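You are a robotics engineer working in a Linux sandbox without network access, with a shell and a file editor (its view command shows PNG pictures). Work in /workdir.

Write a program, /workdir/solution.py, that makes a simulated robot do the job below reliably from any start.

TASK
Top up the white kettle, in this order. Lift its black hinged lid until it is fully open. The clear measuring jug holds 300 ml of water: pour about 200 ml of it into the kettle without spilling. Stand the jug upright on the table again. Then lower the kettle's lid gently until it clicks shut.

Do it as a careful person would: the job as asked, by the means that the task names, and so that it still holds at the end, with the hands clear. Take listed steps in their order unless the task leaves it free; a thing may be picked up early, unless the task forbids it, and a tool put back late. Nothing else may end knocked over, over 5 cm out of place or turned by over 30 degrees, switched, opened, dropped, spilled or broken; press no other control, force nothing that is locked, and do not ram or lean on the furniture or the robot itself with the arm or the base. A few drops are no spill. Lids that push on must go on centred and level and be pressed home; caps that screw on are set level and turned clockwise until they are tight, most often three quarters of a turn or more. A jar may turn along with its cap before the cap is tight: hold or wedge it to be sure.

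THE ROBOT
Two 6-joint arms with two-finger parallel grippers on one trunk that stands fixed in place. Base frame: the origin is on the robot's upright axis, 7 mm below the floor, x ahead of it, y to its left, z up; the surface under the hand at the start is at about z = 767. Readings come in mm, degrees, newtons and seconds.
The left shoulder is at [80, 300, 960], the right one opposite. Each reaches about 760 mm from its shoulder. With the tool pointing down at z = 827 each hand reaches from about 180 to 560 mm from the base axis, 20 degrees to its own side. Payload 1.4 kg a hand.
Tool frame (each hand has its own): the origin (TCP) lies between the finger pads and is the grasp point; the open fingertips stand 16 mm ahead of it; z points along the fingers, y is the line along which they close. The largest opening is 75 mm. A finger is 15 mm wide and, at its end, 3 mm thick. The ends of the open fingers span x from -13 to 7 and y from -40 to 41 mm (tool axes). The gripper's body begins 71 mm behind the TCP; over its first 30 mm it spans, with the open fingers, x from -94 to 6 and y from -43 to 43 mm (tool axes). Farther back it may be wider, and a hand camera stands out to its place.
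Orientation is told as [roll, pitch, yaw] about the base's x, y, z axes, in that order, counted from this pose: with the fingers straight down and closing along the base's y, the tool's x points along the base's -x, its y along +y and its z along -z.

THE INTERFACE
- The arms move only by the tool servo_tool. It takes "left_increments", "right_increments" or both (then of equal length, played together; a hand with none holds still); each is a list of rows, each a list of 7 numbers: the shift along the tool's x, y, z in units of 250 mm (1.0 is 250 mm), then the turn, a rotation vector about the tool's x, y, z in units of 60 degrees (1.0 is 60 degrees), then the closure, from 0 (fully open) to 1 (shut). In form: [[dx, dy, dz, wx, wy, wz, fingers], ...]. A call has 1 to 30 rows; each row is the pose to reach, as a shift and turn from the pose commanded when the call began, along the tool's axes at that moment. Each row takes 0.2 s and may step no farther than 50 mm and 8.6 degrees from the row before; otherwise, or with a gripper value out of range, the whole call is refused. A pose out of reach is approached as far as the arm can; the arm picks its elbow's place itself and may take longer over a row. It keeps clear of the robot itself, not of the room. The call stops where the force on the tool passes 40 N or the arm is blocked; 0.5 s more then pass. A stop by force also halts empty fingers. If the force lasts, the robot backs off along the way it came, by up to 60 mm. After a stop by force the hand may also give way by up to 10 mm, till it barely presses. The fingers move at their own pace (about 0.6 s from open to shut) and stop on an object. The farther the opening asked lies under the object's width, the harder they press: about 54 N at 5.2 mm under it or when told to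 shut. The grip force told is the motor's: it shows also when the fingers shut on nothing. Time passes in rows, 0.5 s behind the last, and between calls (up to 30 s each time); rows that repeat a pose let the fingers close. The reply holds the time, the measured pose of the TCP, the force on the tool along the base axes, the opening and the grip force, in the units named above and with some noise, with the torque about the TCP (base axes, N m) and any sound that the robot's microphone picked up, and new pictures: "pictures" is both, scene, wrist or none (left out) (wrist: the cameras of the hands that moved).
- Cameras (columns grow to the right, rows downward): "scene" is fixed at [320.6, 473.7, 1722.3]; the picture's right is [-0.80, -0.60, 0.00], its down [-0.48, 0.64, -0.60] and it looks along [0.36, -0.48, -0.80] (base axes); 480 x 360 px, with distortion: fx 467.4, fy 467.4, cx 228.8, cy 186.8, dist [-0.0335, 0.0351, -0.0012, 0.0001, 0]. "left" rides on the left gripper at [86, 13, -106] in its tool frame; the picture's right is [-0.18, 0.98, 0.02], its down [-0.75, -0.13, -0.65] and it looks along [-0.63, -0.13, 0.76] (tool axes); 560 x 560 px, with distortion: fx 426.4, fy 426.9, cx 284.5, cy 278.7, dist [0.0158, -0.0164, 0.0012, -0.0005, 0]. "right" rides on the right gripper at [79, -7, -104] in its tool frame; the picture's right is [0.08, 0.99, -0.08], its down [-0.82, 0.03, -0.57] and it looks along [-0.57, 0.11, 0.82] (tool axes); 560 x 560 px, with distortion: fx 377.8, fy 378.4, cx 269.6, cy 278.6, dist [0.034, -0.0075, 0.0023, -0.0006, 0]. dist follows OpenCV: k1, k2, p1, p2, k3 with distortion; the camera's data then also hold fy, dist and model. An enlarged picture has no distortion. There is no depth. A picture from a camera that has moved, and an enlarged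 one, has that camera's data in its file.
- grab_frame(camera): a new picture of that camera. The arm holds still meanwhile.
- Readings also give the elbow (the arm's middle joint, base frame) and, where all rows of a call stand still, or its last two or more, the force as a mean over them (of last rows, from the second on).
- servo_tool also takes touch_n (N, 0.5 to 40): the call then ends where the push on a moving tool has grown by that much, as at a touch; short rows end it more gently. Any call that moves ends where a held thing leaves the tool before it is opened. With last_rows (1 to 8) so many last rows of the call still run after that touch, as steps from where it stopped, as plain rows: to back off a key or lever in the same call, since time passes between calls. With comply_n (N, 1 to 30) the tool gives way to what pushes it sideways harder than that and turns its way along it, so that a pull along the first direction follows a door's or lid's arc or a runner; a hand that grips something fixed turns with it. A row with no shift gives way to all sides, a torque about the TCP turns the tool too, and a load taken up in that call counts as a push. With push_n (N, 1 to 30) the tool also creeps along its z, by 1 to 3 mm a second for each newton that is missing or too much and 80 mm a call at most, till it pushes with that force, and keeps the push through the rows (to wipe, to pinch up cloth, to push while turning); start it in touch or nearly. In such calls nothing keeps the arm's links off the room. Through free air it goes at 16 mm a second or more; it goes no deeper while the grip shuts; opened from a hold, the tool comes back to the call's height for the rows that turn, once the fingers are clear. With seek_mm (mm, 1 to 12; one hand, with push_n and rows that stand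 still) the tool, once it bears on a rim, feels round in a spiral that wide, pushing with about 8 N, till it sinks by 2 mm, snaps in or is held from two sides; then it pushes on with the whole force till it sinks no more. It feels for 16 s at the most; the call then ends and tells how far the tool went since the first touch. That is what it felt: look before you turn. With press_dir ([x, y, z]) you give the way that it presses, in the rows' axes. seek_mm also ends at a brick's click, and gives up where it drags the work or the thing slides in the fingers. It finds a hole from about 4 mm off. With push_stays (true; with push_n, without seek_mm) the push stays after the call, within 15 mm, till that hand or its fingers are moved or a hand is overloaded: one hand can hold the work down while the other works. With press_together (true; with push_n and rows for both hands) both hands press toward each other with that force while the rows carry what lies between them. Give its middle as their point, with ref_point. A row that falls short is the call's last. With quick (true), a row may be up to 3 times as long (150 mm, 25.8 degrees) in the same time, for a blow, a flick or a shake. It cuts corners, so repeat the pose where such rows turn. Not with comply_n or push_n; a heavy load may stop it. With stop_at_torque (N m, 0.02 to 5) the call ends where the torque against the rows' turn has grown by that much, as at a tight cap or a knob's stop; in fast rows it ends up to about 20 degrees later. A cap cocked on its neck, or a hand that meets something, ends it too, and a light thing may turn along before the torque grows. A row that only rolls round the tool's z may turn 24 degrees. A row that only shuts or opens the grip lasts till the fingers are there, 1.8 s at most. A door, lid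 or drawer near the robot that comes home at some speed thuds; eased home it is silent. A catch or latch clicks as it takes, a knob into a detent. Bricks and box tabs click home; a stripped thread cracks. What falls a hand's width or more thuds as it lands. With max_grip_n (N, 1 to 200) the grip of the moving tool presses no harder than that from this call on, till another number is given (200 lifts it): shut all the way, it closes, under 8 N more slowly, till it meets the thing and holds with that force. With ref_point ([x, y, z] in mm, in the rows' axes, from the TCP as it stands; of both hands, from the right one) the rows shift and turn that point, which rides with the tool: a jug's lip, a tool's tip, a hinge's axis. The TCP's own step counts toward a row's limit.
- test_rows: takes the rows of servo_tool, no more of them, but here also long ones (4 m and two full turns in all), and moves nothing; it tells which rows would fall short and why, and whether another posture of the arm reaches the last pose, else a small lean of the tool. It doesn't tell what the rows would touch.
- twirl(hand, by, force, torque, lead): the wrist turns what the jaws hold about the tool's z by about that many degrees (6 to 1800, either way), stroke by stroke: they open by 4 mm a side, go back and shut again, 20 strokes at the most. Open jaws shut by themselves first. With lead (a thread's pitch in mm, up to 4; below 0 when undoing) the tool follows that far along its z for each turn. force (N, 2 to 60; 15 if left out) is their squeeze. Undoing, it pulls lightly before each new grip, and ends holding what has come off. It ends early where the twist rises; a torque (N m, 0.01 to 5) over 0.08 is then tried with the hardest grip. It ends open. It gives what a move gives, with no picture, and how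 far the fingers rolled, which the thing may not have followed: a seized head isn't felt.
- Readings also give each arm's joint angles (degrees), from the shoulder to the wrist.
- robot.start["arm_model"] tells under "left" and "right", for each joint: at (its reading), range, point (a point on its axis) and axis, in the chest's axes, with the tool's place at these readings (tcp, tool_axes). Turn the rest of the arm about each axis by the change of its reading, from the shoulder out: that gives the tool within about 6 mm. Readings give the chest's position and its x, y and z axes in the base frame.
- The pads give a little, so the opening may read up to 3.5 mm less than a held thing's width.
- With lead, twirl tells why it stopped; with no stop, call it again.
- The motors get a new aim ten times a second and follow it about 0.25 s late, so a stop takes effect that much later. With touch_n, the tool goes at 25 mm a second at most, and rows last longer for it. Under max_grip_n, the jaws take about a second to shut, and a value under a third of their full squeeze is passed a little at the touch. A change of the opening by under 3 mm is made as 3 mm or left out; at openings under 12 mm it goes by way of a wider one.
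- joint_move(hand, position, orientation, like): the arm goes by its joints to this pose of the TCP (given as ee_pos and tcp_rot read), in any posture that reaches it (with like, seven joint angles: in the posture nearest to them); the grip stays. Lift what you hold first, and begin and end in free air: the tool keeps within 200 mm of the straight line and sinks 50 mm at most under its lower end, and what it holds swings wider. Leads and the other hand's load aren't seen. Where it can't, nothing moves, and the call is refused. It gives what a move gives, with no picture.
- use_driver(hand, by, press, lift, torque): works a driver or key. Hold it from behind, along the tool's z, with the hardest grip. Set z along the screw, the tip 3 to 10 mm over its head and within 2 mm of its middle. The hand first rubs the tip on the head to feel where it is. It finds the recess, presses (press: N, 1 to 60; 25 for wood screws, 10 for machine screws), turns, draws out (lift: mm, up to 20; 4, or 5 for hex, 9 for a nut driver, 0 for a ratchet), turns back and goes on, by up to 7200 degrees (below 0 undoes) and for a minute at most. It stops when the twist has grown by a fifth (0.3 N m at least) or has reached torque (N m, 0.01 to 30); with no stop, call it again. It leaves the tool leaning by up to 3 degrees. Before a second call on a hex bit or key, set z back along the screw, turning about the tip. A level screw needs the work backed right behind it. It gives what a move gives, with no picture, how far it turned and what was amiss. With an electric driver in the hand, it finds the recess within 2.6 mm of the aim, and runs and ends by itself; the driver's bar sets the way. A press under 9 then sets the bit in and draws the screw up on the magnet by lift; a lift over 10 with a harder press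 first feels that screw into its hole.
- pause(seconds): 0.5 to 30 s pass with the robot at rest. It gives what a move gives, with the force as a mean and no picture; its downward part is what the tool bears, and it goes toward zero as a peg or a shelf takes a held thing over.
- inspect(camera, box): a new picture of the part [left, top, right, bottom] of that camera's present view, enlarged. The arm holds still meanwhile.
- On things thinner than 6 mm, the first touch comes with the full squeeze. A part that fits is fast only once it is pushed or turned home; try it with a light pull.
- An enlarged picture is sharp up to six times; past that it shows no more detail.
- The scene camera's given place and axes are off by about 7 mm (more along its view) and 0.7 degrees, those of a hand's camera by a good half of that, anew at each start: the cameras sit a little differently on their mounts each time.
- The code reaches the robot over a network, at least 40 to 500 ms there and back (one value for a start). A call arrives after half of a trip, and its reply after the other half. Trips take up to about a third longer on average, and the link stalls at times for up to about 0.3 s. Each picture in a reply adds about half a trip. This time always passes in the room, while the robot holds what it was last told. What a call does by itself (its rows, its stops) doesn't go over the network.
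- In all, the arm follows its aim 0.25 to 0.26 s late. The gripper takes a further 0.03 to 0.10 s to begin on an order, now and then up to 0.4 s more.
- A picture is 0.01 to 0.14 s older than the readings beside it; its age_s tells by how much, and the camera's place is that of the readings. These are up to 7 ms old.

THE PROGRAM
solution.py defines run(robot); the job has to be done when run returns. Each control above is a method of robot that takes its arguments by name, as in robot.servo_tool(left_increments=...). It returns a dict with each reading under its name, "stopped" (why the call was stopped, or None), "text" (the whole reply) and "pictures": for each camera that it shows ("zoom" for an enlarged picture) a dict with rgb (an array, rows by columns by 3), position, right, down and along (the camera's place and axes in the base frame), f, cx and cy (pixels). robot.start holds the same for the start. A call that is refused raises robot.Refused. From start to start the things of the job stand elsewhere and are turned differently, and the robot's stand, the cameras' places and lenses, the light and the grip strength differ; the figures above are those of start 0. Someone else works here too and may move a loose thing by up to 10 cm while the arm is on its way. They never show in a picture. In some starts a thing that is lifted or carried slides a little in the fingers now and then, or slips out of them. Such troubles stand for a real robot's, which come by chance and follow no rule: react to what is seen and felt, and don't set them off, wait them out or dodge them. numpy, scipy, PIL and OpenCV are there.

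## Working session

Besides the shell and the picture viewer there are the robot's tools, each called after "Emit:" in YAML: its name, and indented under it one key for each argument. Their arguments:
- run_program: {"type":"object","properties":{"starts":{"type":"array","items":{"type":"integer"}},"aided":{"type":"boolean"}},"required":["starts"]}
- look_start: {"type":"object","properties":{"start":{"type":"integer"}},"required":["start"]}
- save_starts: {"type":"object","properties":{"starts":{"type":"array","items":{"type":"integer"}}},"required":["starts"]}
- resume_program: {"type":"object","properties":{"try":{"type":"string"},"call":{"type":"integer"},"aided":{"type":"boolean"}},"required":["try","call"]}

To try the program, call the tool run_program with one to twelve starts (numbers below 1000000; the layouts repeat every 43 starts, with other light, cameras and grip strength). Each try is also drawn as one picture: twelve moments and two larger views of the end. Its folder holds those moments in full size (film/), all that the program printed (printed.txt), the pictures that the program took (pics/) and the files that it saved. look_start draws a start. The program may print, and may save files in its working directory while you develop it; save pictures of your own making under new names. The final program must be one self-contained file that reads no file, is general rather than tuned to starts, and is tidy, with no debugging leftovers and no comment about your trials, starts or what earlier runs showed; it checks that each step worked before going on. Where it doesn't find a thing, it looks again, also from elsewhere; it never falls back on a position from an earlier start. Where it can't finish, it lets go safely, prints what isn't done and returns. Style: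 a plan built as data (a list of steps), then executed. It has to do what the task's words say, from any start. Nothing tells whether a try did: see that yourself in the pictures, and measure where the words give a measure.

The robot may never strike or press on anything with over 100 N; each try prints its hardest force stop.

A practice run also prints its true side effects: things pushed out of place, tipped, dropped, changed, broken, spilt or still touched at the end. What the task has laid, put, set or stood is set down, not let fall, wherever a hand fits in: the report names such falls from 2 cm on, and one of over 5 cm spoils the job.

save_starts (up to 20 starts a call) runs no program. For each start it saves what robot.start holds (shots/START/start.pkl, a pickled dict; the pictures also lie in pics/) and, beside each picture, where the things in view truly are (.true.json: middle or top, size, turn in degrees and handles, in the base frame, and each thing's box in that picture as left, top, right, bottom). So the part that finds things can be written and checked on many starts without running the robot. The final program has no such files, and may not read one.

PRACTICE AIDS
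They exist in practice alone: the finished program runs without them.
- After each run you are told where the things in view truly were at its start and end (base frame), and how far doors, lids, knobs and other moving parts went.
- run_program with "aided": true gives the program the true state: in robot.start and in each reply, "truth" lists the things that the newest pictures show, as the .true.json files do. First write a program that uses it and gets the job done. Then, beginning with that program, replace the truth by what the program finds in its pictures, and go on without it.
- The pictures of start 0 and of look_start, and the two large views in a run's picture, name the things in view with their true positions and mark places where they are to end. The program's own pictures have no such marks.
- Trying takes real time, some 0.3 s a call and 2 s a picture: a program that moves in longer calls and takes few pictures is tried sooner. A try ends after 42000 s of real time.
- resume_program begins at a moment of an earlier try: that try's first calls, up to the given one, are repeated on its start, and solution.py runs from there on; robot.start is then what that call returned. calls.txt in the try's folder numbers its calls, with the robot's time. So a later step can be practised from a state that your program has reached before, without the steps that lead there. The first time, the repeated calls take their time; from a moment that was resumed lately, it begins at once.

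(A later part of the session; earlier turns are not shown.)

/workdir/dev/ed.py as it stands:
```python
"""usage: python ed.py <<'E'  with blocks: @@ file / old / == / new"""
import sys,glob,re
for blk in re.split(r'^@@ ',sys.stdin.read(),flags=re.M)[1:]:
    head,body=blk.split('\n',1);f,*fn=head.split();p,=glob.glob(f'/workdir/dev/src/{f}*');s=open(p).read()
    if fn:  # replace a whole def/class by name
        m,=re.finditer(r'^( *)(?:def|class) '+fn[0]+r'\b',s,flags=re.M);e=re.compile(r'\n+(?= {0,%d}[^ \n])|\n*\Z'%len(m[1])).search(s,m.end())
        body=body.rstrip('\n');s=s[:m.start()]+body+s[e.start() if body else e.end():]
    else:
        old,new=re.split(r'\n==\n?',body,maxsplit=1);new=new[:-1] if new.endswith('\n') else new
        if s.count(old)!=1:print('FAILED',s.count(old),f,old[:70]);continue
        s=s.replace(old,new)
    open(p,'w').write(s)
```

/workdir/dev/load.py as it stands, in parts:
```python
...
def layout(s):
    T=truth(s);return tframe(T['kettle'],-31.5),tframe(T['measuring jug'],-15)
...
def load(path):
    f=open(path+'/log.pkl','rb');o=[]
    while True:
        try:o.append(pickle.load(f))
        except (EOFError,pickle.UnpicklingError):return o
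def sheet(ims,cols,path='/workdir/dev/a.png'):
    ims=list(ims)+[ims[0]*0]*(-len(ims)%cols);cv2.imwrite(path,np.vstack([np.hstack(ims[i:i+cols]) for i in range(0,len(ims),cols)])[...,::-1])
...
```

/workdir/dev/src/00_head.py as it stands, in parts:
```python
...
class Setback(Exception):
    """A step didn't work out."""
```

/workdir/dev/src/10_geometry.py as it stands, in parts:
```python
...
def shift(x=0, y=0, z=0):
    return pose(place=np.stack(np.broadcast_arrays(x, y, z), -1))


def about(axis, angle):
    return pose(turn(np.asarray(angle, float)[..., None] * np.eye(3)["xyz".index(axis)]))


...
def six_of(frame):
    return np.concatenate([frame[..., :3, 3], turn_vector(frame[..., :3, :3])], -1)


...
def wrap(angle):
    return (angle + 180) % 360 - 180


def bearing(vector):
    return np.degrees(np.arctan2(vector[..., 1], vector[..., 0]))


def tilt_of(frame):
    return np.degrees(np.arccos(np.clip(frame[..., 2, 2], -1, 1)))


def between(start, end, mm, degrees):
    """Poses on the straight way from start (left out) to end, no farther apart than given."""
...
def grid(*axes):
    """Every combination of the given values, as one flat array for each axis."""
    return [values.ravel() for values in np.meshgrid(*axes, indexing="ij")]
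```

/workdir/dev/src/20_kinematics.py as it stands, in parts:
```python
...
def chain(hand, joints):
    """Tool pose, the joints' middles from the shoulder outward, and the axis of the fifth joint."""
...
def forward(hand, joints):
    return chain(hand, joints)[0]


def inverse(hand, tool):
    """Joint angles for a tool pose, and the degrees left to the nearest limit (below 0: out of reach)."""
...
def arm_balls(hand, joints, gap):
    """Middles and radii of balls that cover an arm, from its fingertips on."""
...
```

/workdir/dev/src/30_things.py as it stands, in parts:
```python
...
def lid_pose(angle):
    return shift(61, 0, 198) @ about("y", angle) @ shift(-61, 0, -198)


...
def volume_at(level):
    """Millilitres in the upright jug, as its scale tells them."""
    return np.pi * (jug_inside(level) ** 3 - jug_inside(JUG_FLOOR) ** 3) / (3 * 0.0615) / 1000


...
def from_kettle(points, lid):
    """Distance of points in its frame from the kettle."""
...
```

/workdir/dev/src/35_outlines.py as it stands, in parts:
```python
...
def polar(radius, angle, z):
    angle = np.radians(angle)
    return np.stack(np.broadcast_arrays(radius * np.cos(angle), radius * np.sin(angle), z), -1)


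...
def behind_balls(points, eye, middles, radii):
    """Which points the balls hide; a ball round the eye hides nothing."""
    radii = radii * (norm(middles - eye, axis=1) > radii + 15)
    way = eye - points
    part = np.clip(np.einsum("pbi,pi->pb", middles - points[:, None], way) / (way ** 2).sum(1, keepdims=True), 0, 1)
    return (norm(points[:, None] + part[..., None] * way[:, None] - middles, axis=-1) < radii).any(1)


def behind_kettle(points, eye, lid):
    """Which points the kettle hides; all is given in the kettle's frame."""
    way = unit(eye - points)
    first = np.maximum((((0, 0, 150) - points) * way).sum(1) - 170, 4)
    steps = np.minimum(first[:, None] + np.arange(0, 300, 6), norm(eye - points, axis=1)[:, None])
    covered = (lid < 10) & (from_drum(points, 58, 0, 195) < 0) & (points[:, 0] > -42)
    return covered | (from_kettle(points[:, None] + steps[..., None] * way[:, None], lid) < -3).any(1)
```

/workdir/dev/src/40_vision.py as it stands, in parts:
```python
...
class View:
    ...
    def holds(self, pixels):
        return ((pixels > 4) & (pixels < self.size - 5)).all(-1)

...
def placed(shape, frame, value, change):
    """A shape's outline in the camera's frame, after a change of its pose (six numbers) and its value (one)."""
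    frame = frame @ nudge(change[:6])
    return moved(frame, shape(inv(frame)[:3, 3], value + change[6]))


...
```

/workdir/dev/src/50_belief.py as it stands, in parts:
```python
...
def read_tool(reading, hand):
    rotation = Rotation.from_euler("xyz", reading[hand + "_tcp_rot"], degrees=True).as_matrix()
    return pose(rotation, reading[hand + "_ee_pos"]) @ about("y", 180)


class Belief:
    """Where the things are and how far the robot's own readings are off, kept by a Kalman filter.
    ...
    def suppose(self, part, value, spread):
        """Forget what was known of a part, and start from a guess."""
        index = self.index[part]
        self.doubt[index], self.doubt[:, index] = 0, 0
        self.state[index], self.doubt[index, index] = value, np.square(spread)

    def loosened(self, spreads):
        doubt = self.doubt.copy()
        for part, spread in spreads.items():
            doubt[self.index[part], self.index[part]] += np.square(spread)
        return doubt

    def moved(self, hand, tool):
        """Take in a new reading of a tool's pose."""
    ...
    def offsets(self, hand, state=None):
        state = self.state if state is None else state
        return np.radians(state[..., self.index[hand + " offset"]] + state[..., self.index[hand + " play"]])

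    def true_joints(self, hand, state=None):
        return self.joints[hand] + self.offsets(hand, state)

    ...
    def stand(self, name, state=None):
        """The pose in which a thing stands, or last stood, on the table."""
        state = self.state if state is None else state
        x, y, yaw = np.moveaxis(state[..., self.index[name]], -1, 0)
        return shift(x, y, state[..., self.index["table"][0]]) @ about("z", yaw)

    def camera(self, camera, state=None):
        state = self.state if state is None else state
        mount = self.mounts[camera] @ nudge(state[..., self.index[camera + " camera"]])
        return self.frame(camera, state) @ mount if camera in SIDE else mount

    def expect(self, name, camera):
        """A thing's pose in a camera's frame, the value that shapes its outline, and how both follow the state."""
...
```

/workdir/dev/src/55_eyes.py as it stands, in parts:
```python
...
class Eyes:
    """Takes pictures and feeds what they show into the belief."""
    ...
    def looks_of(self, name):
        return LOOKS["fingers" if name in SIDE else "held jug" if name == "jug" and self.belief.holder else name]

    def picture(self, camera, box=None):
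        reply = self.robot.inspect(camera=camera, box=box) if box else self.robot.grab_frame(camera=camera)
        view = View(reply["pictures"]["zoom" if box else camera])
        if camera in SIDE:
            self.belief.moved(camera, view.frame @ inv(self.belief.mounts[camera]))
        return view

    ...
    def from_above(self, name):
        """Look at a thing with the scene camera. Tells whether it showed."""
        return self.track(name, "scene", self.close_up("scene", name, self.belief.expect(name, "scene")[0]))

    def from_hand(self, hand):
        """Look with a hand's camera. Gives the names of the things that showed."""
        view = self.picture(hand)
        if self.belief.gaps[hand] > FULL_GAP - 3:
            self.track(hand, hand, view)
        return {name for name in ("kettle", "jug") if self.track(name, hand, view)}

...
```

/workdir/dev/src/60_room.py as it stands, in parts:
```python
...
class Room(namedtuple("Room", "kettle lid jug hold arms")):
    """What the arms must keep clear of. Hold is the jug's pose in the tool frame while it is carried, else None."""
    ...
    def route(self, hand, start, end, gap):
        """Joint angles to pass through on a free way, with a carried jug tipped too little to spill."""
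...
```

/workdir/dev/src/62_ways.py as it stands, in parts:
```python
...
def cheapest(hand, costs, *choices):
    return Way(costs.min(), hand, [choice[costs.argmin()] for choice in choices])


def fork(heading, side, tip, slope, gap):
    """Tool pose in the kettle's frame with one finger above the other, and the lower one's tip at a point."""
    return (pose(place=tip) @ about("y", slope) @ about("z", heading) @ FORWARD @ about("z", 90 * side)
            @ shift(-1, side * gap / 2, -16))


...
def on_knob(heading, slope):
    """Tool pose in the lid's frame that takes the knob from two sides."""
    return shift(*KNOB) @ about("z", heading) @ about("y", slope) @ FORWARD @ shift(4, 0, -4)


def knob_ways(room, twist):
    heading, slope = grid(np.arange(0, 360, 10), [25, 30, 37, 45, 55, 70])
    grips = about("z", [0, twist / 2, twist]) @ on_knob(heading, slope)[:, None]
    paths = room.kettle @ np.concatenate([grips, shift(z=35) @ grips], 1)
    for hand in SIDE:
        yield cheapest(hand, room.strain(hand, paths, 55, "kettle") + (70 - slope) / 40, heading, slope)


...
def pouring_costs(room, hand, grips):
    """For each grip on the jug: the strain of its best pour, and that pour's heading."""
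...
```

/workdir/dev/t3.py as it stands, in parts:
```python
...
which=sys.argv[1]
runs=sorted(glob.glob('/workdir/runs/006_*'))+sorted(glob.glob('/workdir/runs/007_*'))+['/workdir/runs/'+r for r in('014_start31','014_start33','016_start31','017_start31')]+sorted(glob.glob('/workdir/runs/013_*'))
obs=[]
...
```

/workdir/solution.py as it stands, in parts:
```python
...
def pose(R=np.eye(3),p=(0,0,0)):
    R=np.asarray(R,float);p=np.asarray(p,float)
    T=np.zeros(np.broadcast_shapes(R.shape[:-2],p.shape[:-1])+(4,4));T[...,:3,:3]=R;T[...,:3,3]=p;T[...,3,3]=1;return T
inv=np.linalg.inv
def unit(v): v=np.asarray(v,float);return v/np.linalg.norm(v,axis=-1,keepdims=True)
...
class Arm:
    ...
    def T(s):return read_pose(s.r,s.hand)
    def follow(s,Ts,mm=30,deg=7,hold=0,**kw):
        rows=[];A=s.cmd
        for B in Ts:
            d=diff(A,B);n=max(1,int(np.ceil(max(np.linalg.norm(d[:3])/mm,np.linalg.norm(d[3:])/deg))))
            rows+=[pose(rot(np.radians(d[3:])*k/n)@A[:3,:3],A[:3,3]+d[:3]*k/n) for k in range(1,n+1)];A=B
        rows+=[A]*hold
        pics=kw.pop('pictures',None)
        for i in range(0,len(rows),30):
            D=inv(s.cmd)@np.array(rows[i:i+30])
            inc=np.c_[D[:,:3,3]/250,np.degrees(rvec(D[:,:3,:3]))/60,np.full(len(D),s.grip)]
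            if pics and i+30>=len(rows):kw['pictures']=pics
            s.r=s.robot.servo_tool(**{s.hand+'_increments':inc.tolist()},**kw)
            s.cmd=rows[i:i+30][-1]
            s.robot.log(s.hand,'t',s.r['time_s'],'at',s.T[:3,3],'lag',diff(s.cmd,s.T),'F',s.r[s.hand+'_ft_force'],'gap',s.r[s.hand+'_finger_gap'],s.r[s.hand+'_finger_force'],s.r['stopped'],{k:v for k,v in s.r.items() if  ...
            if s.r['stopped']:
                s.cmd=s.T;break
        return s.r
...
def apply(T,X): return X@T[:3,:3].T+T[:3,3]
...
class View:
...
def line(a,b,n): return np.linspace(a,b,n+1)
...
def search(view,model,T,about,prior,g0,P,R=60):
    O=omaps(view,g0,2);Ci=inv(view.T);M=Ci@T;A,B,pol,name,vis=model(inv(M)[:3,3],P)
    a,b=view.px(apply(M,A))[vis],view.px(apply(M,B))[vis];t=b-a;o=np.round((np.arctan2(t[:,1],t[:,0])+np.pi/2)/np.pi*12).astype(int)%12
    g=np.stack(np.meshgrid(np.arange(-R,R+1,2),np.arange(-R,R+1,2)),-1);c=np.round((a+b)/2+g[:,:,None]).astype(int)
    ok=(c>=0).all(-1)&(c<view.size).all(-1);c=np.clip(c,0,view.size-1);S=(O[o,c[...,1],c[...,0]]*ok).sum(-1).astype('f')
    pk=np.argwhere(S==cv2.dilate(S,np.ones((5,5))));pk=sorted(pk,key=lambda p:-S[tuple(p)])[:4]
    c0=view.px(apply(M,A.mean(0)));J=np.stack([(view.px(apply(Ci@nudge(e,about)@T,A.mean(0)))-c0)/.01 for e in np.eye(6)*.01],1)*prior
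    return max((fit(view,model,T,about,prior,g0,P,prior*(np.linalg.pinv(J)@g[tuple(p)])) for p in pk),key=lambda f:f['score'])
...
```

View /workdir/dev/a.png

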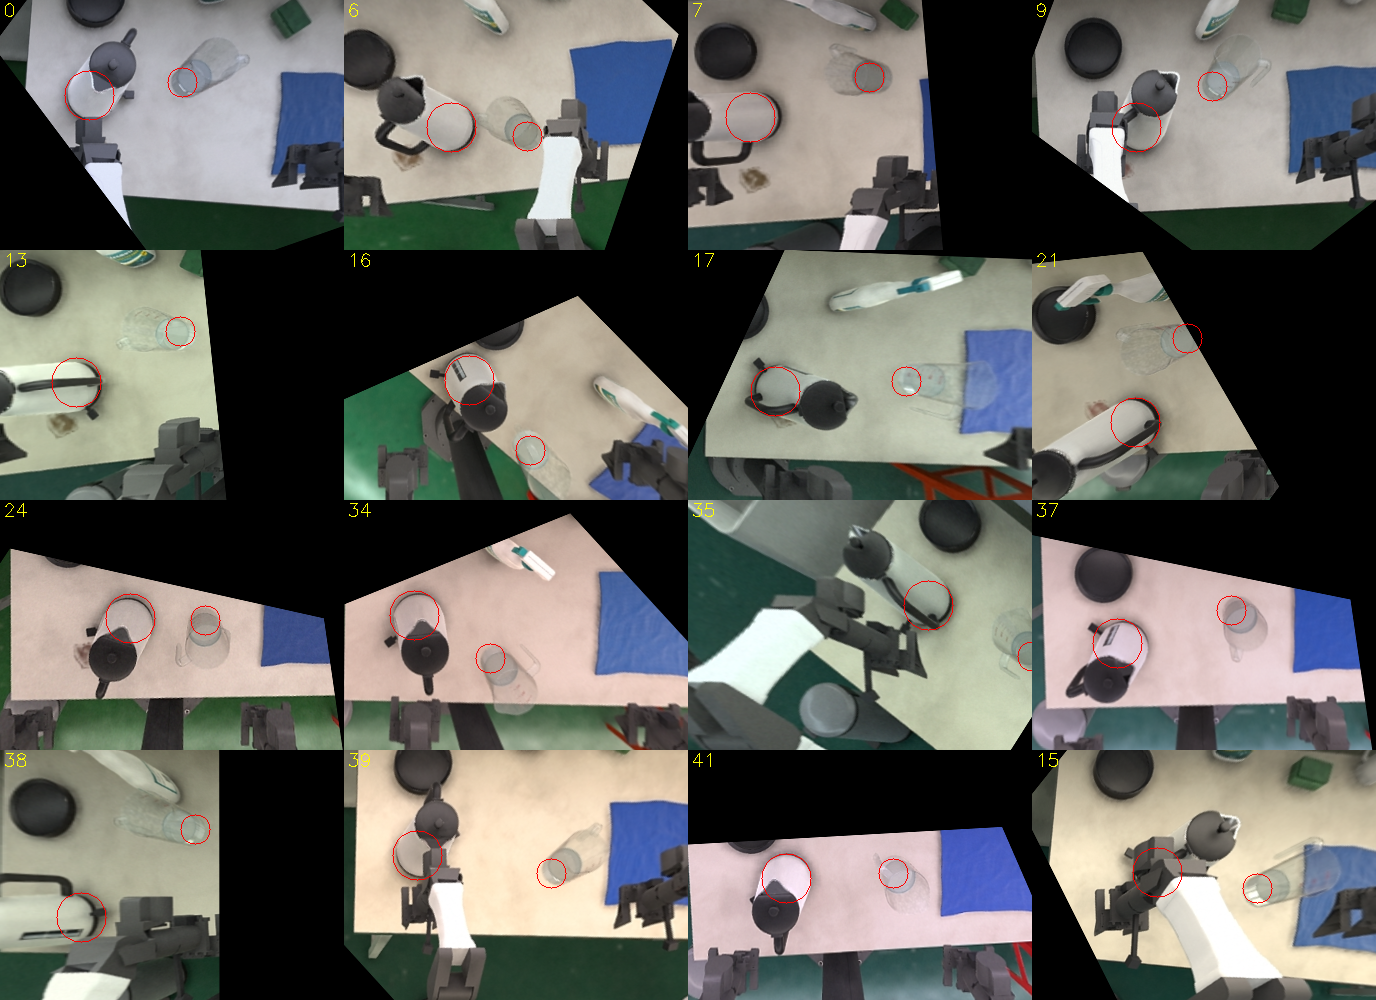

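```bash
cd /workdir/dev && python ed.py <<'E'
@@ 62 fork_on_lid
def fork_on_lid(heading, side, last_slope, angles, gap):
    """Tool poses with the lower finger under the lid's front edge."""
    slope = np.interp(angles, [0, LID_OPEN], [0, 1]) * (last_slope - 15) + 15
    return fork(heading, side, apply(lid_pose(angles), (-25, 0, 191)), slope, gap)
@@ 62 fork_ways
def fork_ways(room):
    swing, side, last_slope = grid(np.arange(-60, 16, 5), [1, -1], [15, 25, 35, 45])
    heading, column = swing * side, np.s_[:, None]
    paths = np.concatenate([
        fork(heading[column], side[column], [(-70, 0, 222), (-34, 0, 184)], 45, FULL_GAP),
        shift(z=[0, 0, 0, 30]) @ fork_on_lid(heading[column], side[column], last_slope[column], [0, 45, 90, 85], 60)], 1)
    for hand in SIDE:
        strain = room._replace(lid=0).strain(hand, room.kettle @ paths, FULL_GAP, "kettle")
        yield cheapest(hand, strain + ((swing + 18) / 22) ** 2 + (45 - last_slope) / 30, heading, side, last_slope)
@@ 62 pinch
def pinch(around, lean, flip):
    """Tool pose in the jug's frame with one finger inside its wall and one outside.

    A finger is a flat wedge; it dips in until it is 50 mm wide at the rim.
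    """
    back, front = np.tan(np.radians([lean, lean - 44.4]))
    depth = np.minimum(50 / (back - front), 48)
    return (about("z", around) @ shift(57, 0, 145) @ about("y", 3) @ shift(0, flip * depth * (back + front) / 2, -depth)
            @ about("x", lean * flip) @ about("z", 90 * flip) @ about("y", 180) @ shift(-7, 0, -28))
@@ 62
PINCHES = grid(np.r_[-130:-39:10, 40:131:10], np.arange(-30, 61, 15), [1, -1])
==
AROUND, LEAN, FLIP = grid(np.r_[-145:-39:15, 40:146:15], [-15, 0, 15, 30, 45, 58, 65], [1, -1])
PINCHES = pinch(AROUND, LEAN, FLIP)
PINCH_COSTS = ((LEAN - 22) / 38) ** 4 + (abs(AROUND) > 135)
FIT_TO_POUR = (abs(AROUND) < 135) & (LEAN < 60)
@@ 62 picking_costs
def picking_costs(room, hand, jugs, wanted):
    """For each pose of the jug (rows), the cost of taking it with each of the wanted pinches (columns)."""
    costs = np.full((len(jugs), len(PINCHES)), np.inf)
    for row, jug in zip(costs, jugs):
        paths = shift(z=[0, 42]) @ jug @ PINCHES[wanted, None]
        row[wanted] = room._replace(jug=jug).strain(hand, paths, PINCH_GAP, "jug") + PINCH_COSTS[wanted]
    return costs


def serving_costs(room):
    """For each hand, the cost of pouring with each pinch."""
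    return {hand: np.where(FIT_TO_POUR, pouring_costs(room, hand, PINCHES)[0], np.inf) for hand in SIDE}


def serving_ways(room, pours):
    for hand, pour in pours.items():
        yield cheapest(hand, picking_costs(room, hand, [room.jug], np.isfinite(pour))[0] + pour, PINCHES)


def shifting_ways(room, pours, places):
    """Ways to stand the jug anew: where it can be taken for pouring, or else nearer to such a pose."""
    place, yaw = grid(np.arange(len(places)), np.arange(-180, 180, 20))
    jugs = pose(room.jug[:3, :3], places[place]) @ about("z", yaw)
    free = from_kettle(apply(inv(room.kettle) @ jugs, JUG_BALLS[:, :3]), room.lid).min(1) > 35
    jugs, yaw = jugs[free], yaw[free]
    serve = np.min([(picking_costs(room, hand, jugs, pour < 6) + pour).min(1) for hand, pour in pours.items()], 0)
    apart = norm(jugs[:, None, :3, 3] - jugs[:, :3, 3], axis=-1) / 60 + abs(wrap(yaw[:, None] - yaw)) / 90
    ahead = (serve + apart + SHIFTING_COST * (apart > 0)).min(1) + norm(jugs[:, :3, 3] - room.jug[:3, 3], axis=1) / 200
    for hand in SIDE:
        take = picking_costs(room, hand, [room.jug], np.isfinite(PINCH_COSTS))[0]
        costs = take + picking_costs(room, hand, jugs, np.isfinite(take)) + (ahead + abs(yaw) / 200)[:, None]
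        jug, grip = np.unravel_index(costs.argmin(), costs.shape)
        yield Way(costs.min() + SHIFTING_COST, hand, (PINCHES[grip], jugs[jug]))


def twisting_ways(room):
    """Ways to turn the kettle by its knob, or to leave it, so that its lid and its mouth are within reach."""
    for twist in (0, 20, -20, 40, -40, 60, -60, 80, -80, 100, -100):
        turned = room._replace(kettle=room.kettle @ about("z", twist))
        cost = min(way.cost for way in fork_ways(turned)) + min(pour.min() for pour in serving_costs(turned).values())
        if not twist:
            yield Way(cost, None, None)
            if cost < TWISTING_COST + 1:
                return
        for way in knob_ways(room, twist):
            yield Way(cost + TWISTING_COST + abs(twist) / 50 + way.cost / 2, way.hand, (*way.choice, twist))


def viewing_ways(room, hand, mount, middle, distance, joints):
    """Tool poses, near to some joint angles, from which the hand's camera sees a point above its fingers."""
    heading, slope, roll = grid(np.arange(0, 360, 15), [20, 35, 50], np.arange(0, 360, 20))
    tools = (pose(place=middle) @ about("z", heading) @ about("y", slope) @ FORWARD @ about("z", roll)
             @ shift(z=-distance) @ about("x", -13) @ inv(mount))
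    costs = 3 * room.strain(hand, tools[:, None] @ shift(z=[0, 25]), FULL_GAP)
    yield cheapest(hand, costs + norm(inverse(hand, tools)[0] - joints, axis=1), tools)
@@ 62
Way = namedtuple("Way", "cost hand choice")
==
Way = namedtuple("Way", "cost hand choice")
SHIFTING_COST = 2.5
TWISTING_COST = 2.5
@@ 55 shown
    def unhidden(self, camera, points):
        """Which points are hidden from a camera by neither an arm nor the kettle."""
        belief, eye, into_kettle = self.belief, self.belief.camera(camera)[:3, 3], inv(self.belief.frame("kettle"))
        hidden = behind_kettle(apply(into_kettle, points), apply(into_kettle, eye), belief["lid"])
        for hand in SIDE:
            hidden |= behind_balls(points, eye, *arm_balls(hand, belief.true_joints(hand), belief.gaps[hand]))
        return ~hidden

    def bare_table(self, camera, places):
        """Which places lie amid the same bare surface as the jug does."""
        view, jug = self.picture(camera), self.belief.stand("jug")[:3, 3]
        points = (np.vstack([jug, places])[:, None] + polar(80, np.arange(0, 360, 10), 0)).reshape(-1, 3)
        pixels = view.pixels(apply(inv(self.belief.camera(camera)), points))
        seen = (view.holds(pixels) & self.unhidden(camera, points)).reshape(-1, 36)
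        tones = cv2.remap(view.tones, pixels.reshape(-1, 36, 2).astype(np.float32), None, cv2.INTER_LINEAR)
        if not seen[0].any():
            return np.zeros(len(places), bool)
        unlike = abs(tones - np.median(tones[0, seen[0]], 0)).max(-1) > 0.45
        return ((seen.mean(1) > 0.6) & ((seen & unlike).sum(1) < 3))[1:]
@@ 55
        shown = self.shown(name, camera, placed(looks.outline, frame, value, np.zeros(7)))
==
        points = apply(self.belief.camera(camera), placed(looks.outline, frame, value, np.zeros(7))[:, :2].mean(1))
        shown = np.s_[:] if name in SIDE else self.unhidden(camera, points)
E
cat > src/70_arm.py <<'E'
# ---------------------------------------------------------------- moving an arm

STIFFNESS = np.array([80, 80, 80, 10, 10, 10]) * 1000.  # N mm for each radian that a joint gives way
FRICTION = np.radians(0.42)  # so far a moving joint trails its command
BRISK, STEADY, GENTLE = (34, 6), (16, 3.5), (6, 2)  # mm and degrees a row
NO_FORCE = np.zeros(3)


class Arm:
    """Brings the true tool where it is wanted, allowing for the joints' offsets, friction and softness."""

    def __init__(self, robot, belief, hand):
        self.robot, self.belief, self.hand = robot, belief, hand
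        self.commanded = read_tool(robot.start, hand)
        self.aim = inverse(hand, self.commanded)[0]
        self.lead, self.trim = np.zeros(6), np.zeros(6)
        self.gap, self.sounds = FULL_GAP, ""

    @property
    def joints(self):
        return self.belief.true_joints(self.hand)

    @property
    def tool(self):
        return self.belief.frame(self.hand)

    def give(self, joints, force, point):
        """How far the joints give way when a point of the tool bears with a force."""
        places = apply(forward(self.hand, joints[:, None] + 1e-4 * np.eye(7, 6, -1)), point)
        return ((places[:, 1:] - places[:, :1]) / 1e-4 * np.reshape(force, (-1, 1, 3))).sum(-1) / STIFFNESS

    def pass_through(self, joints, pace, force=NO_FORCE, point=(0, 0, 0), wait=0.2):
        """Move through true joint angles with an eased start and end, then wait for some seconds."""
        joints = np.reshape(joints, (-1, 6))
        aims = np.vstack([self.aim, joints - self.belief.offsets(self.hand) + self.trim + self.give(joints, force, point)])
        aims = np.linspace(aims[:-1], aims[1:], 8, axis=1).reshape(-1, 6)
        tools = forward(self.hand, aims)
        strides = norm(six_of(inv(tools[:-1]) @ tools[1:]).reshape(-1, 2, 3), axis=-1) / pace
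        along = np.r_[0, np.cumsum(strides.max(1))]
        count = int(along[-1]) + 3
        speed = np.minimum(np.minimum(np.arange(count) + 1, count - np.arange(count)), 3)
        rows = []
        for aim in np.transpose([np.interp(along[-1] * np.cumsum(speed) / speed.sum(), along, one) for one in aims.T]):
            self.lead, self.aim = np.clip(self.lead + 6 * (aim - self.aim), -FRICTION, FRICTION), aim
            rows += list(between(rows[-1] if rows else self.commanded, forward(self.hand, aim + self.lead), 49, 8.4))
        rows += [rows[-1]] * round(wait / 0.2)
        for part in np.array_split(rows, -(-len(rows) // 30)):
            self.send(part)

    def send(self, rows):
        steps = six_of(inv(self.commanded) @ rows) / [250, 250, 250, 60, 60, 60]
        closure = np.full(len(rows), 1 - self.gap / FULL_GAP)
        reply = self.robot.servo_tool(**{self.hand + "_increments": np.c_[steps, closure].tolist()})
        self.commanded = rows[-1]
        self.take_in(reply)
        if reply["stopped"] or any("out of reach" in key for key in reply):
            self.start_anew(reply)
            raise Setback(f"the {self.hand} arm stopped: {reply['stopped'] or 'out of reach'}")

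    def take_in(self, reply):
        self.belief.moved(self.hand, read_tool(reply, self.hand))
        self.belief.gaps[self.hand] = reply[self.hand + "_finger_gap"]
        self.sounds += " ".join(str(value) for key, value in reply.items() if "sound" in key)

    def start_anew(self, reply):
        """After a move that was cut short, agree with the robot on what is commanded."""
        self.commanded = read_tool(reply, self.hand)
        self.aim, self.lead, self.trim = inverse(self.hand, self.commanded)[0], np.zeros(6), np.zeros(6)
        if not reply["stopped"]:
            self.take_in(self.robot.joint_move(hand=self.hand, position=reply[self.hand + "_ee_pos"],
                                               orientation=reply[self.hand + "_tcp_rot"]))

    def follow(self, tools, pace=GENTLE, **how):
        joints, spare = inverse(self.hand, np.asarray(tools))
        if spare.min() < -1.5:
            raise Setback(f"the {self.hand} arm is at the end of its reach")
        self.pass_through(joints, pace, **how)

    def reach(self, tool, pace=GENTLE, **how):
        """Move to a pose in free air, and trim away what the arm falls short by."""
        for _ in range(4):
            self.follow(tool, pace, **how)
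            miss = six_of(inv(tool) @ self.tool)
            if norm(miss[:3]) < 1.5 and norm(miss[3:]) < 0.6:
                break
            self.trim += np.clip(inverse(self.hand, tool)[0] - self.joints, -0.03, 0.03)

    def grip(self, gap, **how):
        self.gap = gap
        self.send(np.array([self.commanded] * 3))

    def relax(self):
        """Stop pushing against whatever holds the tool."""
        self.trim = np.zeros(6)
        self.pass_through(self.joints, STEADY)
E
cat > src/80_job.py <<'E'
# ---------------------------------------------------------------- the steps

REST = {hand: np.radians([-10 * side, -40, 95, 75, 0, 70 * side]) for hand, side in SIDE.items()}
EMPTY_JUG_N = 4.6


class Job:
    """The actions and checks that the plan is made of."""

    def __init__(self, robot):
        self.belief = Belief(robot.start)
        self.eyes = Eyes(robot, self.belief)
        self.arms = {hand: Arm(robot, self.belief, hand) for hand in SIDE}
        self.arm = self.arms["left"]  # the one at work
        self.twisted = 0
        self.water_at_first = None

    @property
    def room(self):
        return Room.of(self.belief)

    @property
    def kettle(self):
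        return self.belief.frame("kettle")

    @property
    def water(self):
        return volume_at(self.belief["level"])

    def bearing_jug(self, water=None):
        """The force and its point with which the hand carries the jug, if it does."""
        if not self.belief.holder:
            return {}
        weight = EMPTY_JUG_N + 0.0098 * np.asarray(self.water if water is None else water)
        return {"force": weight[..., None] * UP, "point": apply(self.room.hold, (2, 0, 48))}

    # ---- getting about

    def travel(self, joints):
        way = self.room.route(self.arm.hand, self.arm.joints, joints, self.arm.gap)
        self.arm.trim = np.zeros(6)
        self.arm.pass_through(way, STEADY if self.belief.holder else BRISK, **self.bearing_jug())

    def travel_to(self, tool):
        self.travel(inverse(self.arm.hand, tool)[0])

    def rest(self):
        self.arm.gap = FULL_GAP
        if norm(self.arm.joints - REST[self.arm.hand]) > 0.2:
            self.travel(REST[self.arm.hand])

    def choose(self, ways, what):
        """Take the best of the ways that are open with both arms at rest, and put its arm to work."""
        way = best_way(ways(self.room._replace(arms={hand: chain(hand, REST[hand]) for hand in SIDE})), what)
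        self.work_with(way.hand or self.arm.hand)
        return way.choice

    def work_with(self, hand):
        if hand != self.arm.hand:
            self.rest()
            self.arm = self.arms[hand]

    def raise_arms(self):
        for hand, arm in self.arms.items():
            raised = inverse(hand, shift(z=100) @ arm.tool)[0]
            arm.pass_through([raised, raised - np.radians([0, 25, 0, 0, 0, 0]), REST[hand]], BRISK)

    # ---- looking

    def face(self, middle, distance, joints):
        hand = self.arm.hand
        ways = viewing_ways(self.room, hand, self.belief.mounts[hand], middle, distance, joints)
        self.arm.gap = FULL_GAP
        self.travel_to(*best_way(ways, "a place to look from").choice)

    def find(self, name):
        """Search with the scene camera, and then with the hands' cameras from several places."""
        if self.eyes.search(name, "scene"):
            return
        for hand, x, y in (("left", 600, 150), ("right", 600, -150), ("right", 480, -480), ("left", 720, 0)):
            self.work_with(hand)
            self.face((x, y, self.belief["table"] + 70), 560, REST[hand])
            if self.eyes.search(name, hand):
                return
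        raise Setback(f"the {name} is nowhere to be seen")

    def find_things(self):
        self.find("kettle")
        self.find("jug")

    def watch(self, name):
        """Make sure by the hand's camera that a thing is still where it was, and measure it from there."""
        before = self.belief.frame(name)
        if name not in self.eyes.from_hand(self.arm.hand):
            raise Setback(f"the {name} doesn't show where it stood")
        if (abs(six_of(inv(before) @ self.belief.frame(name))) > [30, 30, 30, 15, 15, 15]).any():
            raise Setback(f"the {name} has moved")

    def approach(self, name, hover, gap):
        """Come to a pose in a thing's frame, by way of a look at the whole thing."""
        frame, looks = self.belief.frame(name), LOOKS[name]
        self.face(apply(frame, looks.middle), 2.3 * looks.size, inverse(self.arm.hand, frame @ hover)[0])
        self.eyes.from_above(name)
        self.watch(name)
        self.arm.gap = gap
        self.travel_to(self.belief.frame(name) @ hover)
        self.watch(name)
        self.arm.reach(self.belief.frame(name) @ hover)

    # ---- the kettle

    def take_knob(self, heading, slope):
        grip = lid_pose(self.belief["lid"]) @ on_knob(heading, slope)
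        self.approach("kettle", shift(z=35) @ grip, 55)
        self.arm.reach(self.kettle @ grip)
        self.arm.grip(0)
        if not 12 < self.belief.gaps[self.arm.hand] < 30:
            raise Setback("the fingers missed the knob")
        return inv(self.kettle) @ self.arm.tool

    def leave_knob(self):
        self.arm.relax()
        self.arm.grip(55)
        self.arm.follow(shift(z=40) @ self.arm.tool, STEADY)

    def twist_kettle(self, heading, slope, twist):
        grip = self.take_knob(heading, slope)
        x, y, yaw = self.belief["kettle"]
        self.arm.follow(self.kettle @ about("z", np.linspace(0, twist + 3 * np.sign(twist), 12)) @ grip, (12, 3))
        self.belief.suppose("kettle", [x, y, yaw + twist], [10, 10, 8])
        self.twisted += twist
        self.leave_knob()
        self.watch("kettle")
        self.twisted += self.belief["kettle"][2] - yaw - twist

    def turn_kettle(self):
        choice = self.choose(twisting_ways, "the kettle")
        if choice:
            self.twist_kettle(*choice)

    def turn_kettle_back(self):
        if abs(self.twisted) > 12:
            self.twist_kettle(*self.choose(lambda room: knob_ways(room, -self.twisted), "the knob"), -self.twisted)

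    def lift_lid(self):
        """Lever the lid out of its catch with a fingertip in the spout, then raise it along its arc."""
        heading, side, last_slope = self.choose(fork_ways, "the lid")
        self.approach("kettle", fork(heading, side, (-70, 0, 222), 45, FULL_GAP), FULL_GAP)
        above_gap = fork(heading, side, (-51, 0, 203), 45, FULL_GAP)
        self.arm.reach(self.kettle @ shift(-4, 0, 4) @ above_gap)
        self.watch("kettle")
        self.arm.reach(self.kettle @ above_gap)
        tips = [(-48, 0, 192), (-46, 0, 180), (-34, 0, 180), (-34, 0, 180), (-34, 0, 183), (-34, 0, 186)]
        self.arm.follow(self.kettle @ fork(heading, side, tips, [45, 45, 45, 35, 25, 15], FULL_GAP))
        self.belief.suppose("lid", 6, 3)
        self.belief.doubt = self.belief.loosened({"kettle": [4, 4, 3]})
        self.watch("kettle")
        if self.belief["lid"] < 3.5:
            raise Setback("the lid's catch didn't give")
        self.arm.gap = 60
        arc = fork_on_lid(heading, side, last_slope, np.linspace(10, 89, 12), 60)
        self.arm.follow(self.kettle @ arc, (9, 3))
        self.belief.suppose("lid", LID_OPEN, 2)
        self.arm.follow(self.kettle @ shift(-60, 0, 10) @ arc[-1], STEADY)
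E
cat > tail.py <<'E'


# ================= DEV
import pickle,time,traceback
np.set_printoptions(precision=1,suppress=True,linewidth=200)
_log=open('log.txt','w');_N=[0];TR={}
def log(*a): print(f'[{_N[0]}]',*a,file=_log,flush=True)
def tfr(n):
    t=TR[n];return shift(*t['centre'][:2],t['foot_top_z'][0])@about('z',t['yaw'])@shift(-31.5 if n=='kettle' else -15)
def tru():
    o=[]
    for n in('kettle','measuring jug'):
        if n in TR:o+=[n[0],tfr(n)[:3,3].round(),TR[n]['yaw'],TR[n]['tilt'] or '']
    return ' '.join(map(str,o+['lid',TR['kettle lid']['now']])) if 'kettle lid' in TR else ''
class Rec:
    def __init__(s,robot):
        s.r=robot;s.start=robot.start;s.Refused=robot.Refused;s.f=open('log.pkl','wb');pickle.dump(('start',{},robot.start),s.f);TR.update({t['name']:t for t in robot.start.get('truth',[])})
    def __getattr__(s,k):
        def f(**kw):
            _N[0]+=1;r=getattr(s.r,k)(**kw);pickle.dump((k,kw,r),s.f);s.f.flush();TR.update({t['name']:t for t in r.get('truth',[])});s.last=r
            x={k:v for k,v in r.items() if k not in s.start and k not in('truth','pictures','text') and 'allow' not in k and 'mean' not in k and v}
            if x and k=='servo_tool':log('EXTRA',x)
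            return r
        return f
def _wrap(cls,name,after):
    f=getattr(cls,name)
    def g(s,*a,**k):
        r=f(s,*a,**k);after(s,r,*a,**k);return r
    setattr(cls,name,g)
_F=[];_ff=open('fits.pkl','wb')
def _tr(s,r,name,camera,view):
    B=s.belief;fs=_F[-1 if name in SIDE else -2:];fr,val,_=B.expect(name,camera);out=placed(s.looks_of(name).outline,fr,val,np.zeros(7))
    if name not in SIDE:out=out[s.unhidden(camera,apply(B.camera(camera),out[:,:2].mean(1)))]
    pickle.dump((_N[0],name,r,out,s.looks_of(name).faint),_ff);_ff.flush()
    if name in SIDE or fs[0].score==0:return
    log(' see',name,camera,'ok' if r else 'NO',*['%.2f/%.0f'%(f.match,f.score) for f in fs],fs[0].change,'->',*((B['hold'],'tilt %.1f'%tilt_of(B.frame('jug'))) if name=='jug' and B.holder else (B[name],'%.1f'%val)))
_wrap(Eyes,'fit',lambda s,r,*a:_F.append(r));_wrap(Eyes,'track',_tr)
def _pt(s,r,joints,*a,**k):
    q=np.reshape(joints,(-1,6))[-1];T=forward(s.hand,q);l=s.robot.last
    log(s.hand[0],'t%.0f'%l['time_s'],T[:3,3].round(),'miss',s.tool[:3,3]-T[:3,3],np.degrees(s.joints-q),'gap',l[s.hand+'_finger_gap'])
_wrap(Arm,'pass_through',_pt)
_bw=best_way
def best_way(ways,what):
    w=_bw(ways,what)
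    if 'look' not in what:log('WAY',what,'%.1f'%w.cost,w.hand,[(c if np.ndim(c)==0 else [(int(AROUND[i]),int(LEAN[i]),int(FLIP[i])) for i in range(len(PINCHES)) if np.allclose(PINCHES[i],c)] or np.r_[c[:2,3],bearing(c[:3,0])].round()) for c in map(lambda c:c.item() if isinstance(c,np.generic) else c,w.choice or [])])
    return w
def _act(name):
    f=getattr(Job,name)
    def g(s,*a,**k):
        log('>>',name);t=time.process_time()
        try:return f(s,*a,**k)
        except Exception as e:log('!!',name,repr(e));raise
        finally:
            log('<<',name,'cpu%.0f'%(time.process_time()-t),tru(),'tab %.1f'%s.belief['table'])
            d={k:v for k,v in vars(s).items() if k not in('eyes','arms','arm','belief')}
            pickle.dump((d,vars(s.belief),{h:{k:v for k,v in vars(a).items() if k not in('robot','belief')} for h,a in s.arms.items()},s.arm.hand,s.eyes.robot.start),open(f'state{_N[0]}.pkl','wb'))
    g.__name__=name;setattr(Job,name,g)
for _n in 'raise_arms find_things turn_kettle lift_lid bring_jug take_jug pour stand_jug lower_lid press_lid turn_kettle_back recover'.split():
    if hasattr(Job,_n):_act(_n)
if 'PLAN' in globals():PLAN[:]=[s._replace(actions=[getattr(Job,a.__name__) for a in s.actions]) for s in PLAN]
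def restore(robot,path):
    d,b,arms,h,start=pickle.load(open('/workdir/runs/'+path+'.pkl','rb'));robot.start=start;job=Job(robot);vars(job).update(d);vars(job.belief).update(b)
    for k in arms:vars(job.arms[k]).update(arms[k])
    job.arm=job.arms[h];return job
_run=globals().get('run')
def run(robot):
    try:globals().get('trial',_run)(Rec(robot))
    except Exception:log(traceback.format_exc());print('CRASH')
E
cat > build.sh <<'E'
# build.sh [final | trialfile]
cd /workdir/dev; python - "$1" <<'P'
import glob,sys
s='\n\n\n'.join(open(f).read().strip('\n') for f in sorted(glob.glob('src/*.py')))+'\n'
if sys.argv[1]!='final':s+=open('tail.py').read()+(open(sys.argv[1]).read() if sys.argv[1] else '')
compile(s,'s','exec');open('/workdir/solution.py','w').write(s)
P
E
cat > x1.py <<'E'
def trial(robot):
    job=Job(robot);job.raise_arms();job.find_things();job.turn_kettle();job.lift_lid();job.eyes.from_above('kettle');log(tru())
E
cat > pic.py <<'E'
from load import *
d=glob.glob('/workdir/runs/'+sys.argv[1])[-1];L=load(d);cols,w=int(sys.argv[2]),int(sys.argv[3]);ims=[];F=[]
try:
    f=open(d+'/fits.pkl','rb')
    while 1:F.append(pickle.load(f))
except Exception:pass
for n in sys.argv[4:]:
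    for p in L[abs(int(n))][2]['pictures'].values():
        V=View(p);im=V.rgb;k=w/max(im.shape);im=cv2.resize(im,None,fx=k,fy=k,interpolation=cv2.INTER_AREA if k<1 else cv2.INTER_CUBIC);o=np.zeros((w,w,3),'u1');o[:im.shape[0],:im.shape[1]]=im;cv2.putText(o,n,(3,14),0,.5,(255,255,0));ims.append(o)
        for m,name,ok,out,faint in F:
            if m==int(n):
                P=V.pixels(out[:,:2])
                for a,b in (P[V.holds(P.mean(1))]+.5)*k-.5:cv2.line(o,tuple(((a*.7+b*.3)*8).astype(int)),tuple(((a*.3+b*.7)*8).astype(int)),(0,255,0) if ok else (255,0,0),1,cv2.LINE_AA,3)
sheet(ims,cols)
E
cat > t5.py <<'E'
from load import *
f=lambda x:'%.1f'%x if x<99 else '-';mn=lambda W:min(W,key=lambda w:w.cost)
for s in map(int,sys.argv[1:]) if sys.argv[1:] else range(43):
    t0=time.time();K,J=layout(s);R=Room(K,0,J,None,{h:chain(h,REST[h]) for h in SIDE});o=[]
    w=mn(twisting_ways(R))
    if w.choice:o.append(f'twist {f(w.cost)} {w.choice[2]}');R=R._replace(kettle=K@about('z',w.choice[2]))
    w=mn(fork_ways(R));o.append(f'fork {f(w.cost)} {w.choice[0]} {w.choice[2]}');R=R._replace(lid=82)
    for i in range(3):
        P=serving_costs(R);w=mn(serving_ways(R,P))
        if w.cost<SHIFTING_COST+.5:break
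        j=R.jug[:3,3];pl=np.array([j]+[j+d*unit((t-j)*[1,1,0]) for t in(SHOULDER['left'],SHOULDER['right'],K[:3,3],np.array([300,300,0])) for d in(60,120,180,240)])
        v=mn(shifting_ways(R,P,pl))
        if v.cost>=w.cost:break
        o.append(f'shift {f(v.cost)}{v.hand[0]} {norm(v.choice[1][:3,3]-j):.0f} {six_of(inv(R.jug)@v.choice[1])[5]:.0f}');R=R._replace(jug=v.choice[1])
    print(s,*o,f'serve {f(w.cost)}{w.hand[0]}','%.0fs'%(time.time()-t0))
E
python t5.py; bash build.sh x1.py
```

```text
0 fork 1.1 15 15 shift 11.3r 240 60 serve 1.4l 0s
1 twist 4.3 40 fork 0.4 15 45 shift 4.8r 180 100 serve 0.6l 4s
2 fork 0.6 -15 35 serve 1.7l 0s
3 fork 0.5 20 35 shift 3.9r 60 -100 serve 0.6l 2s
4 fork 0.3 20 45 serve 1.5l 0s
5 fork 2.2 40 45 serve 1.1l 0s
6 twist 5.5 -80 fork 1.0 -30 35 shift 3.8r 60 120 serve 0.2l 2s
7 twist 6.4 -100 fork 1.0 -40 45 serve -l 1s
8 fork 1.0 -25 25 shift 3.7r 0 -80 serve 0.8r 2s
9 twist 5.0 -60 fork 1.0 -40 45 shift 7.2r 60 20 serve 1.0r 2s
10 fork 0.2 -20 45 shift 3.0r 0 -80 serve 0.1r 2s
11 fork 0.1 15 45 serve 0.8r 0s
12 fork 0.1 15 45 shift 3.6r 60 40 serve 0.6l 2s
13 fork 0.5 30 45 shift 10.6r 240 -20 serve 0.8l 1s
14 fork 0.8 25 45 shift 3.5r 60 20 serve 0.6l 2s
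15 twist 5.6 -60 fork 1.3 -40 35 serve 2.8r 1s
16 twist 5.6 -80 fork 1.0 -40 45 serve 0.9r 1s
17 fork 2.9 -45 45 shift 4.0r 60 0 serve 1.2l 2s
18 fork 1.7 -40 25 shift 5.5r 0 60 serve 2.7r 4s
19 fork 0.1 -15 45 serve 0.1r 0s
20 fork 1.0 -25 25 shift 3.2r 0 60 serve 0.4l 2s
21 fork 0.1 15 45 serve -l 1s
22 fork 0.5 -30 45 shift 3.3r 0 -100 serve 0.3r 2s
23 fork 0.5 -20 35 serve 1.3r 0s
24 twist 7.4 -80 fork 1.8 -35 15 shift 4.8r 120 100 serve 1.1l 2s
25 fork 0.1 -15 45 serve 0.1r 0s
26 fork 1.0 35 45 shift 4.6r 60 -40 serve 1.6l 2s
27 fork 0.4 -25 45 serve 0.2r 0s
28 twist 4.6 60 fork 0.1 15 45 serve 1.5l 3s
29 fork 0.1 10 45 shift 4.2r 60 80 serve 0.7l 1s
30 fork 1.2 -30 25 shift 3.7r 0 100 serve 0.7r 2s
31 fork 0.2 -20 45 serve 1.0l 0s
32 fork 0.4 15 35 serve 0.3r 0s
33 fork 0.1 -15 45 serve 0.8l 0s
34 twist 6.8 100 fork 1.0 40 45 serve 0.7l 1s
35 twist 6.0 80 fork 1.3 35 25 shift 3.3r 0 -80 serve 0.4r 2s
36 fork 0.6 -25 35 serve 2.7r 0s
37 twist 4.0 -40 fork 0.5 -30 45 shift 3.8r 120 60 serve 0.2l 3s
38 fork 0.1 15 45 shift 8.2r 180 -0 serve 0.2l 1s
39 fork 0.7 -15 25 shift 4.5r 120 80 serve 0.9l 1s
40 fork 0.1 -15 45 serve 0.0r 0s
41 twist 6.0 -100 fork 1.0 -40 45 shift 4.0r 180 -100 serve 0.7l 2s
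42 fork 0.2 -20 45 serve 1.5l 0s
```

Emit:
run_program:
  starts: [33,16,8]
  aided: true

```text
start 33: the program ran to its end; ended at 52 s after 29 calls; force stops 0; side effects: none; picture: runs/018_start33/film.png
truly, at the start (base frame, mm): kettle lid middle [480.0, 200.0, 963.0], turned to -0.0 degrees (shut 0.0, open 82.0); measuring jug middle [499.0, -169.0, 837.0], turned -128.0 degrees; kettle middle [508.0, 199.0, 862.0], turned 1.0 degrees; tea table top top [668.0, -507.0, 764.0], turned 0.0 degrees; microfibre cloth middle [569.0, -468.0, 767.0], its own corners [[404.0, -298.0, 768.0], [401.0, -621.0, 769.0], [724.0, -631.0, 767.0], [727.0, -307.0, 767.0]], 100% lying open
truly, at the end (base frame, mm): kettle lid middle [530.0, 200.0, 1020.0], turned to 81.9 degrees (shut 0.0, open 82.0); measuring jug middle [499.0, -169.0, 837.0], turned -128.0 degrees; kettle middle [508.0, 199.0, 862.0], turned 1.0 degrees; tea table top top [668.0, -507.0, 764.0], turned 0.0 degrees; kettle switch middle [534.0, 103.0, 786.0], turned to 0.0 degrees (shut 0.0, open 14.0); kettle base middle [759.0, 253.0, 776.0], turned -47.0 degrees; spray bottle trigger middle [824.0, -49.0, 975.0], turned to -0.0 degrees (shut 0.0, open 20.0)
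truly, parts that move: kettle lid turns from 0 (shut) to 82 (open) degrees: -0 at the start, -0 to 82 on the way, 81.9 at the end; kettle switch turns from 0 (shut) to 14 (open) degrees: -0 at the start, -0 to -0 on the way, 0 at the end; spray bottle trigger turns from 0 (shut) to 20 (open) degrees: -0 at the start, -0 to -0 on the way, -0 at the end

start 16: the program ran to its end; ended at 99 s after 47 calls; force stops 0; side effects: kettle was pushed out of place; kettle lid is still touched; kettle is still touched; picture: runs/018_start16/film.png
truly, at the start (base frame, mm): kettle lid middle [578.0, 100.0, 961.0], turned to -0.0 degrees (shut 0.0, open 82.0); measuring jug middle [372.0, -88.0, 835.0], turned 31.0 degrees; kettle middle [556.0, 118.0, 860.0], turned 142.0 degrees; spray bottle middle [543.0, -352.0, 895.0], turned -135.0 degrees; spray bottle trigger middle [568.0, -326.0, 984.0], turned to -0.0 degrees (shut 0.0, open 20.0); kettle switch middle [597.0, 209.0, 784.0], turned to -0.0 degrees (shut 0.0, open 14.0); microfibre cloth middle [245.0, -533.0, 765.0], its own corners [[228.0, -297.0, 766.0], [17.0, -543.0, 767.0], [258.0, -758.0, 766.0], [469.0, -513.0, 765.0]], 100% lying open
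truly, at the end (base frame, mm): kettle lid middle [585.0, 113.0, 968.0], turned to 6.7 degrees (shut 0.0, open 82.0); measuring jug middle [372.0, -88.0, 835.0], turned 31.0 degrees; kettle middle [597.0, 138.0, 860.0], turned 65.0 degrees; tea table top top [295.0, -628.0, 762.0], turned -40.0 degrees; kettle switch middle [695.0, 119.0, 784.0], turned to 0.0 degrees (shut 0.0, open 14.0); kettle base middle [763.0, 16.0, 774.0], turned -111.0 degrees; spray bottle trigger middle [568.0, -326.0, 984.0], turned to -0.0 degrees (shut 0.0, open 20.0)
truly, parts that move: kettle lid turns from 0 (shut) to 82 (open) degrees: -0 at the start, -0 to 6.7 on the way, 6.7 at the end; spray bottle trigger turns from 0 (shut) to 20 (open) degrees: -0 at the start, -0 to -0 on the way, -0 at the end; kettle switch turns from 0 (shut) to 14 (open) degrees: -0 at the start, -0 to -0 on the way, 0 at the end
CRASH

start 8: the program ran to its end; ended at 62 s after 29 calls; force stops 0; side effects: none; picture: runs/018_start8/film.png
truly, at the start (base frame, mm): kettle lid middle [516.0, 92.0, 959.0], turned to -0.0 degrees (shut 0.0, open 82.0); measuring jug middle [597.0, -263.0, 833.0], turned 63.0 degrees; kettle middle [513.0, 120.0, 858.0], turned 97.0 degrees; tea table top top [619.0, -614.0, 760.0], turned -6.0 degrees; kettle switch middle [606.0, 156.0, 782.0], turned to -0.0 degrees (shut 0.0, open 14.0); microfibre cloth middle [524.0, -565.0, 763.0], its own corners [[378.0, -379.0, 764.0], [342.0, -701.0, 765.0], [662.0, -743.0, 763.0], [698.0, -422.0, 763.0]], 100% lying open; kettle base middle [741.0, 186.0, 772.0], turned -37.0 degrees; spray bottle middle [829.0, -197.0, 904.0], turned -141.0 degrees
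truly, at the end (base frame, mm): kettle lid middle [510.0, 142.0, 1016.0], turned to 82.0 degrees (shut 0.0, open 82.0); measuring jug middle [597.0, -263.0, 833.0], turned 63.0 degrees; kettle middle [513.0, 120.0, 858.0], turned 97.0 degrees; tea table top top [619.0, -614.0, 760.0], turned -6.0 degrees; kettle switch middle [606.0, 155.0, 782.0], turned to 0.0 degrees (shut 0.0, open 14.0); kettle base middle [741.0, 186.0, 772.0], turned -37.0 degrees; spray bottle trigger middle [859.0, -173.0, 1000.0], turned to -0.0 degrees (shut 0.0, open 20.0)
truly, parts that move: kettle lid turns from 0 (shut) to 82 (open) degrees: -0 at the start, -0 to 82 on the way, 82 at the end; kettle switch turns from 0 (shut) to 14 (open) degrees: -0 at the start, -0 to -0 on the way, 0 at the end; spray bottle trigger turns from 0 (shut) to 20 (open) degrees: -0 at the start, -0 to -0 on the way, -0 at the end
```

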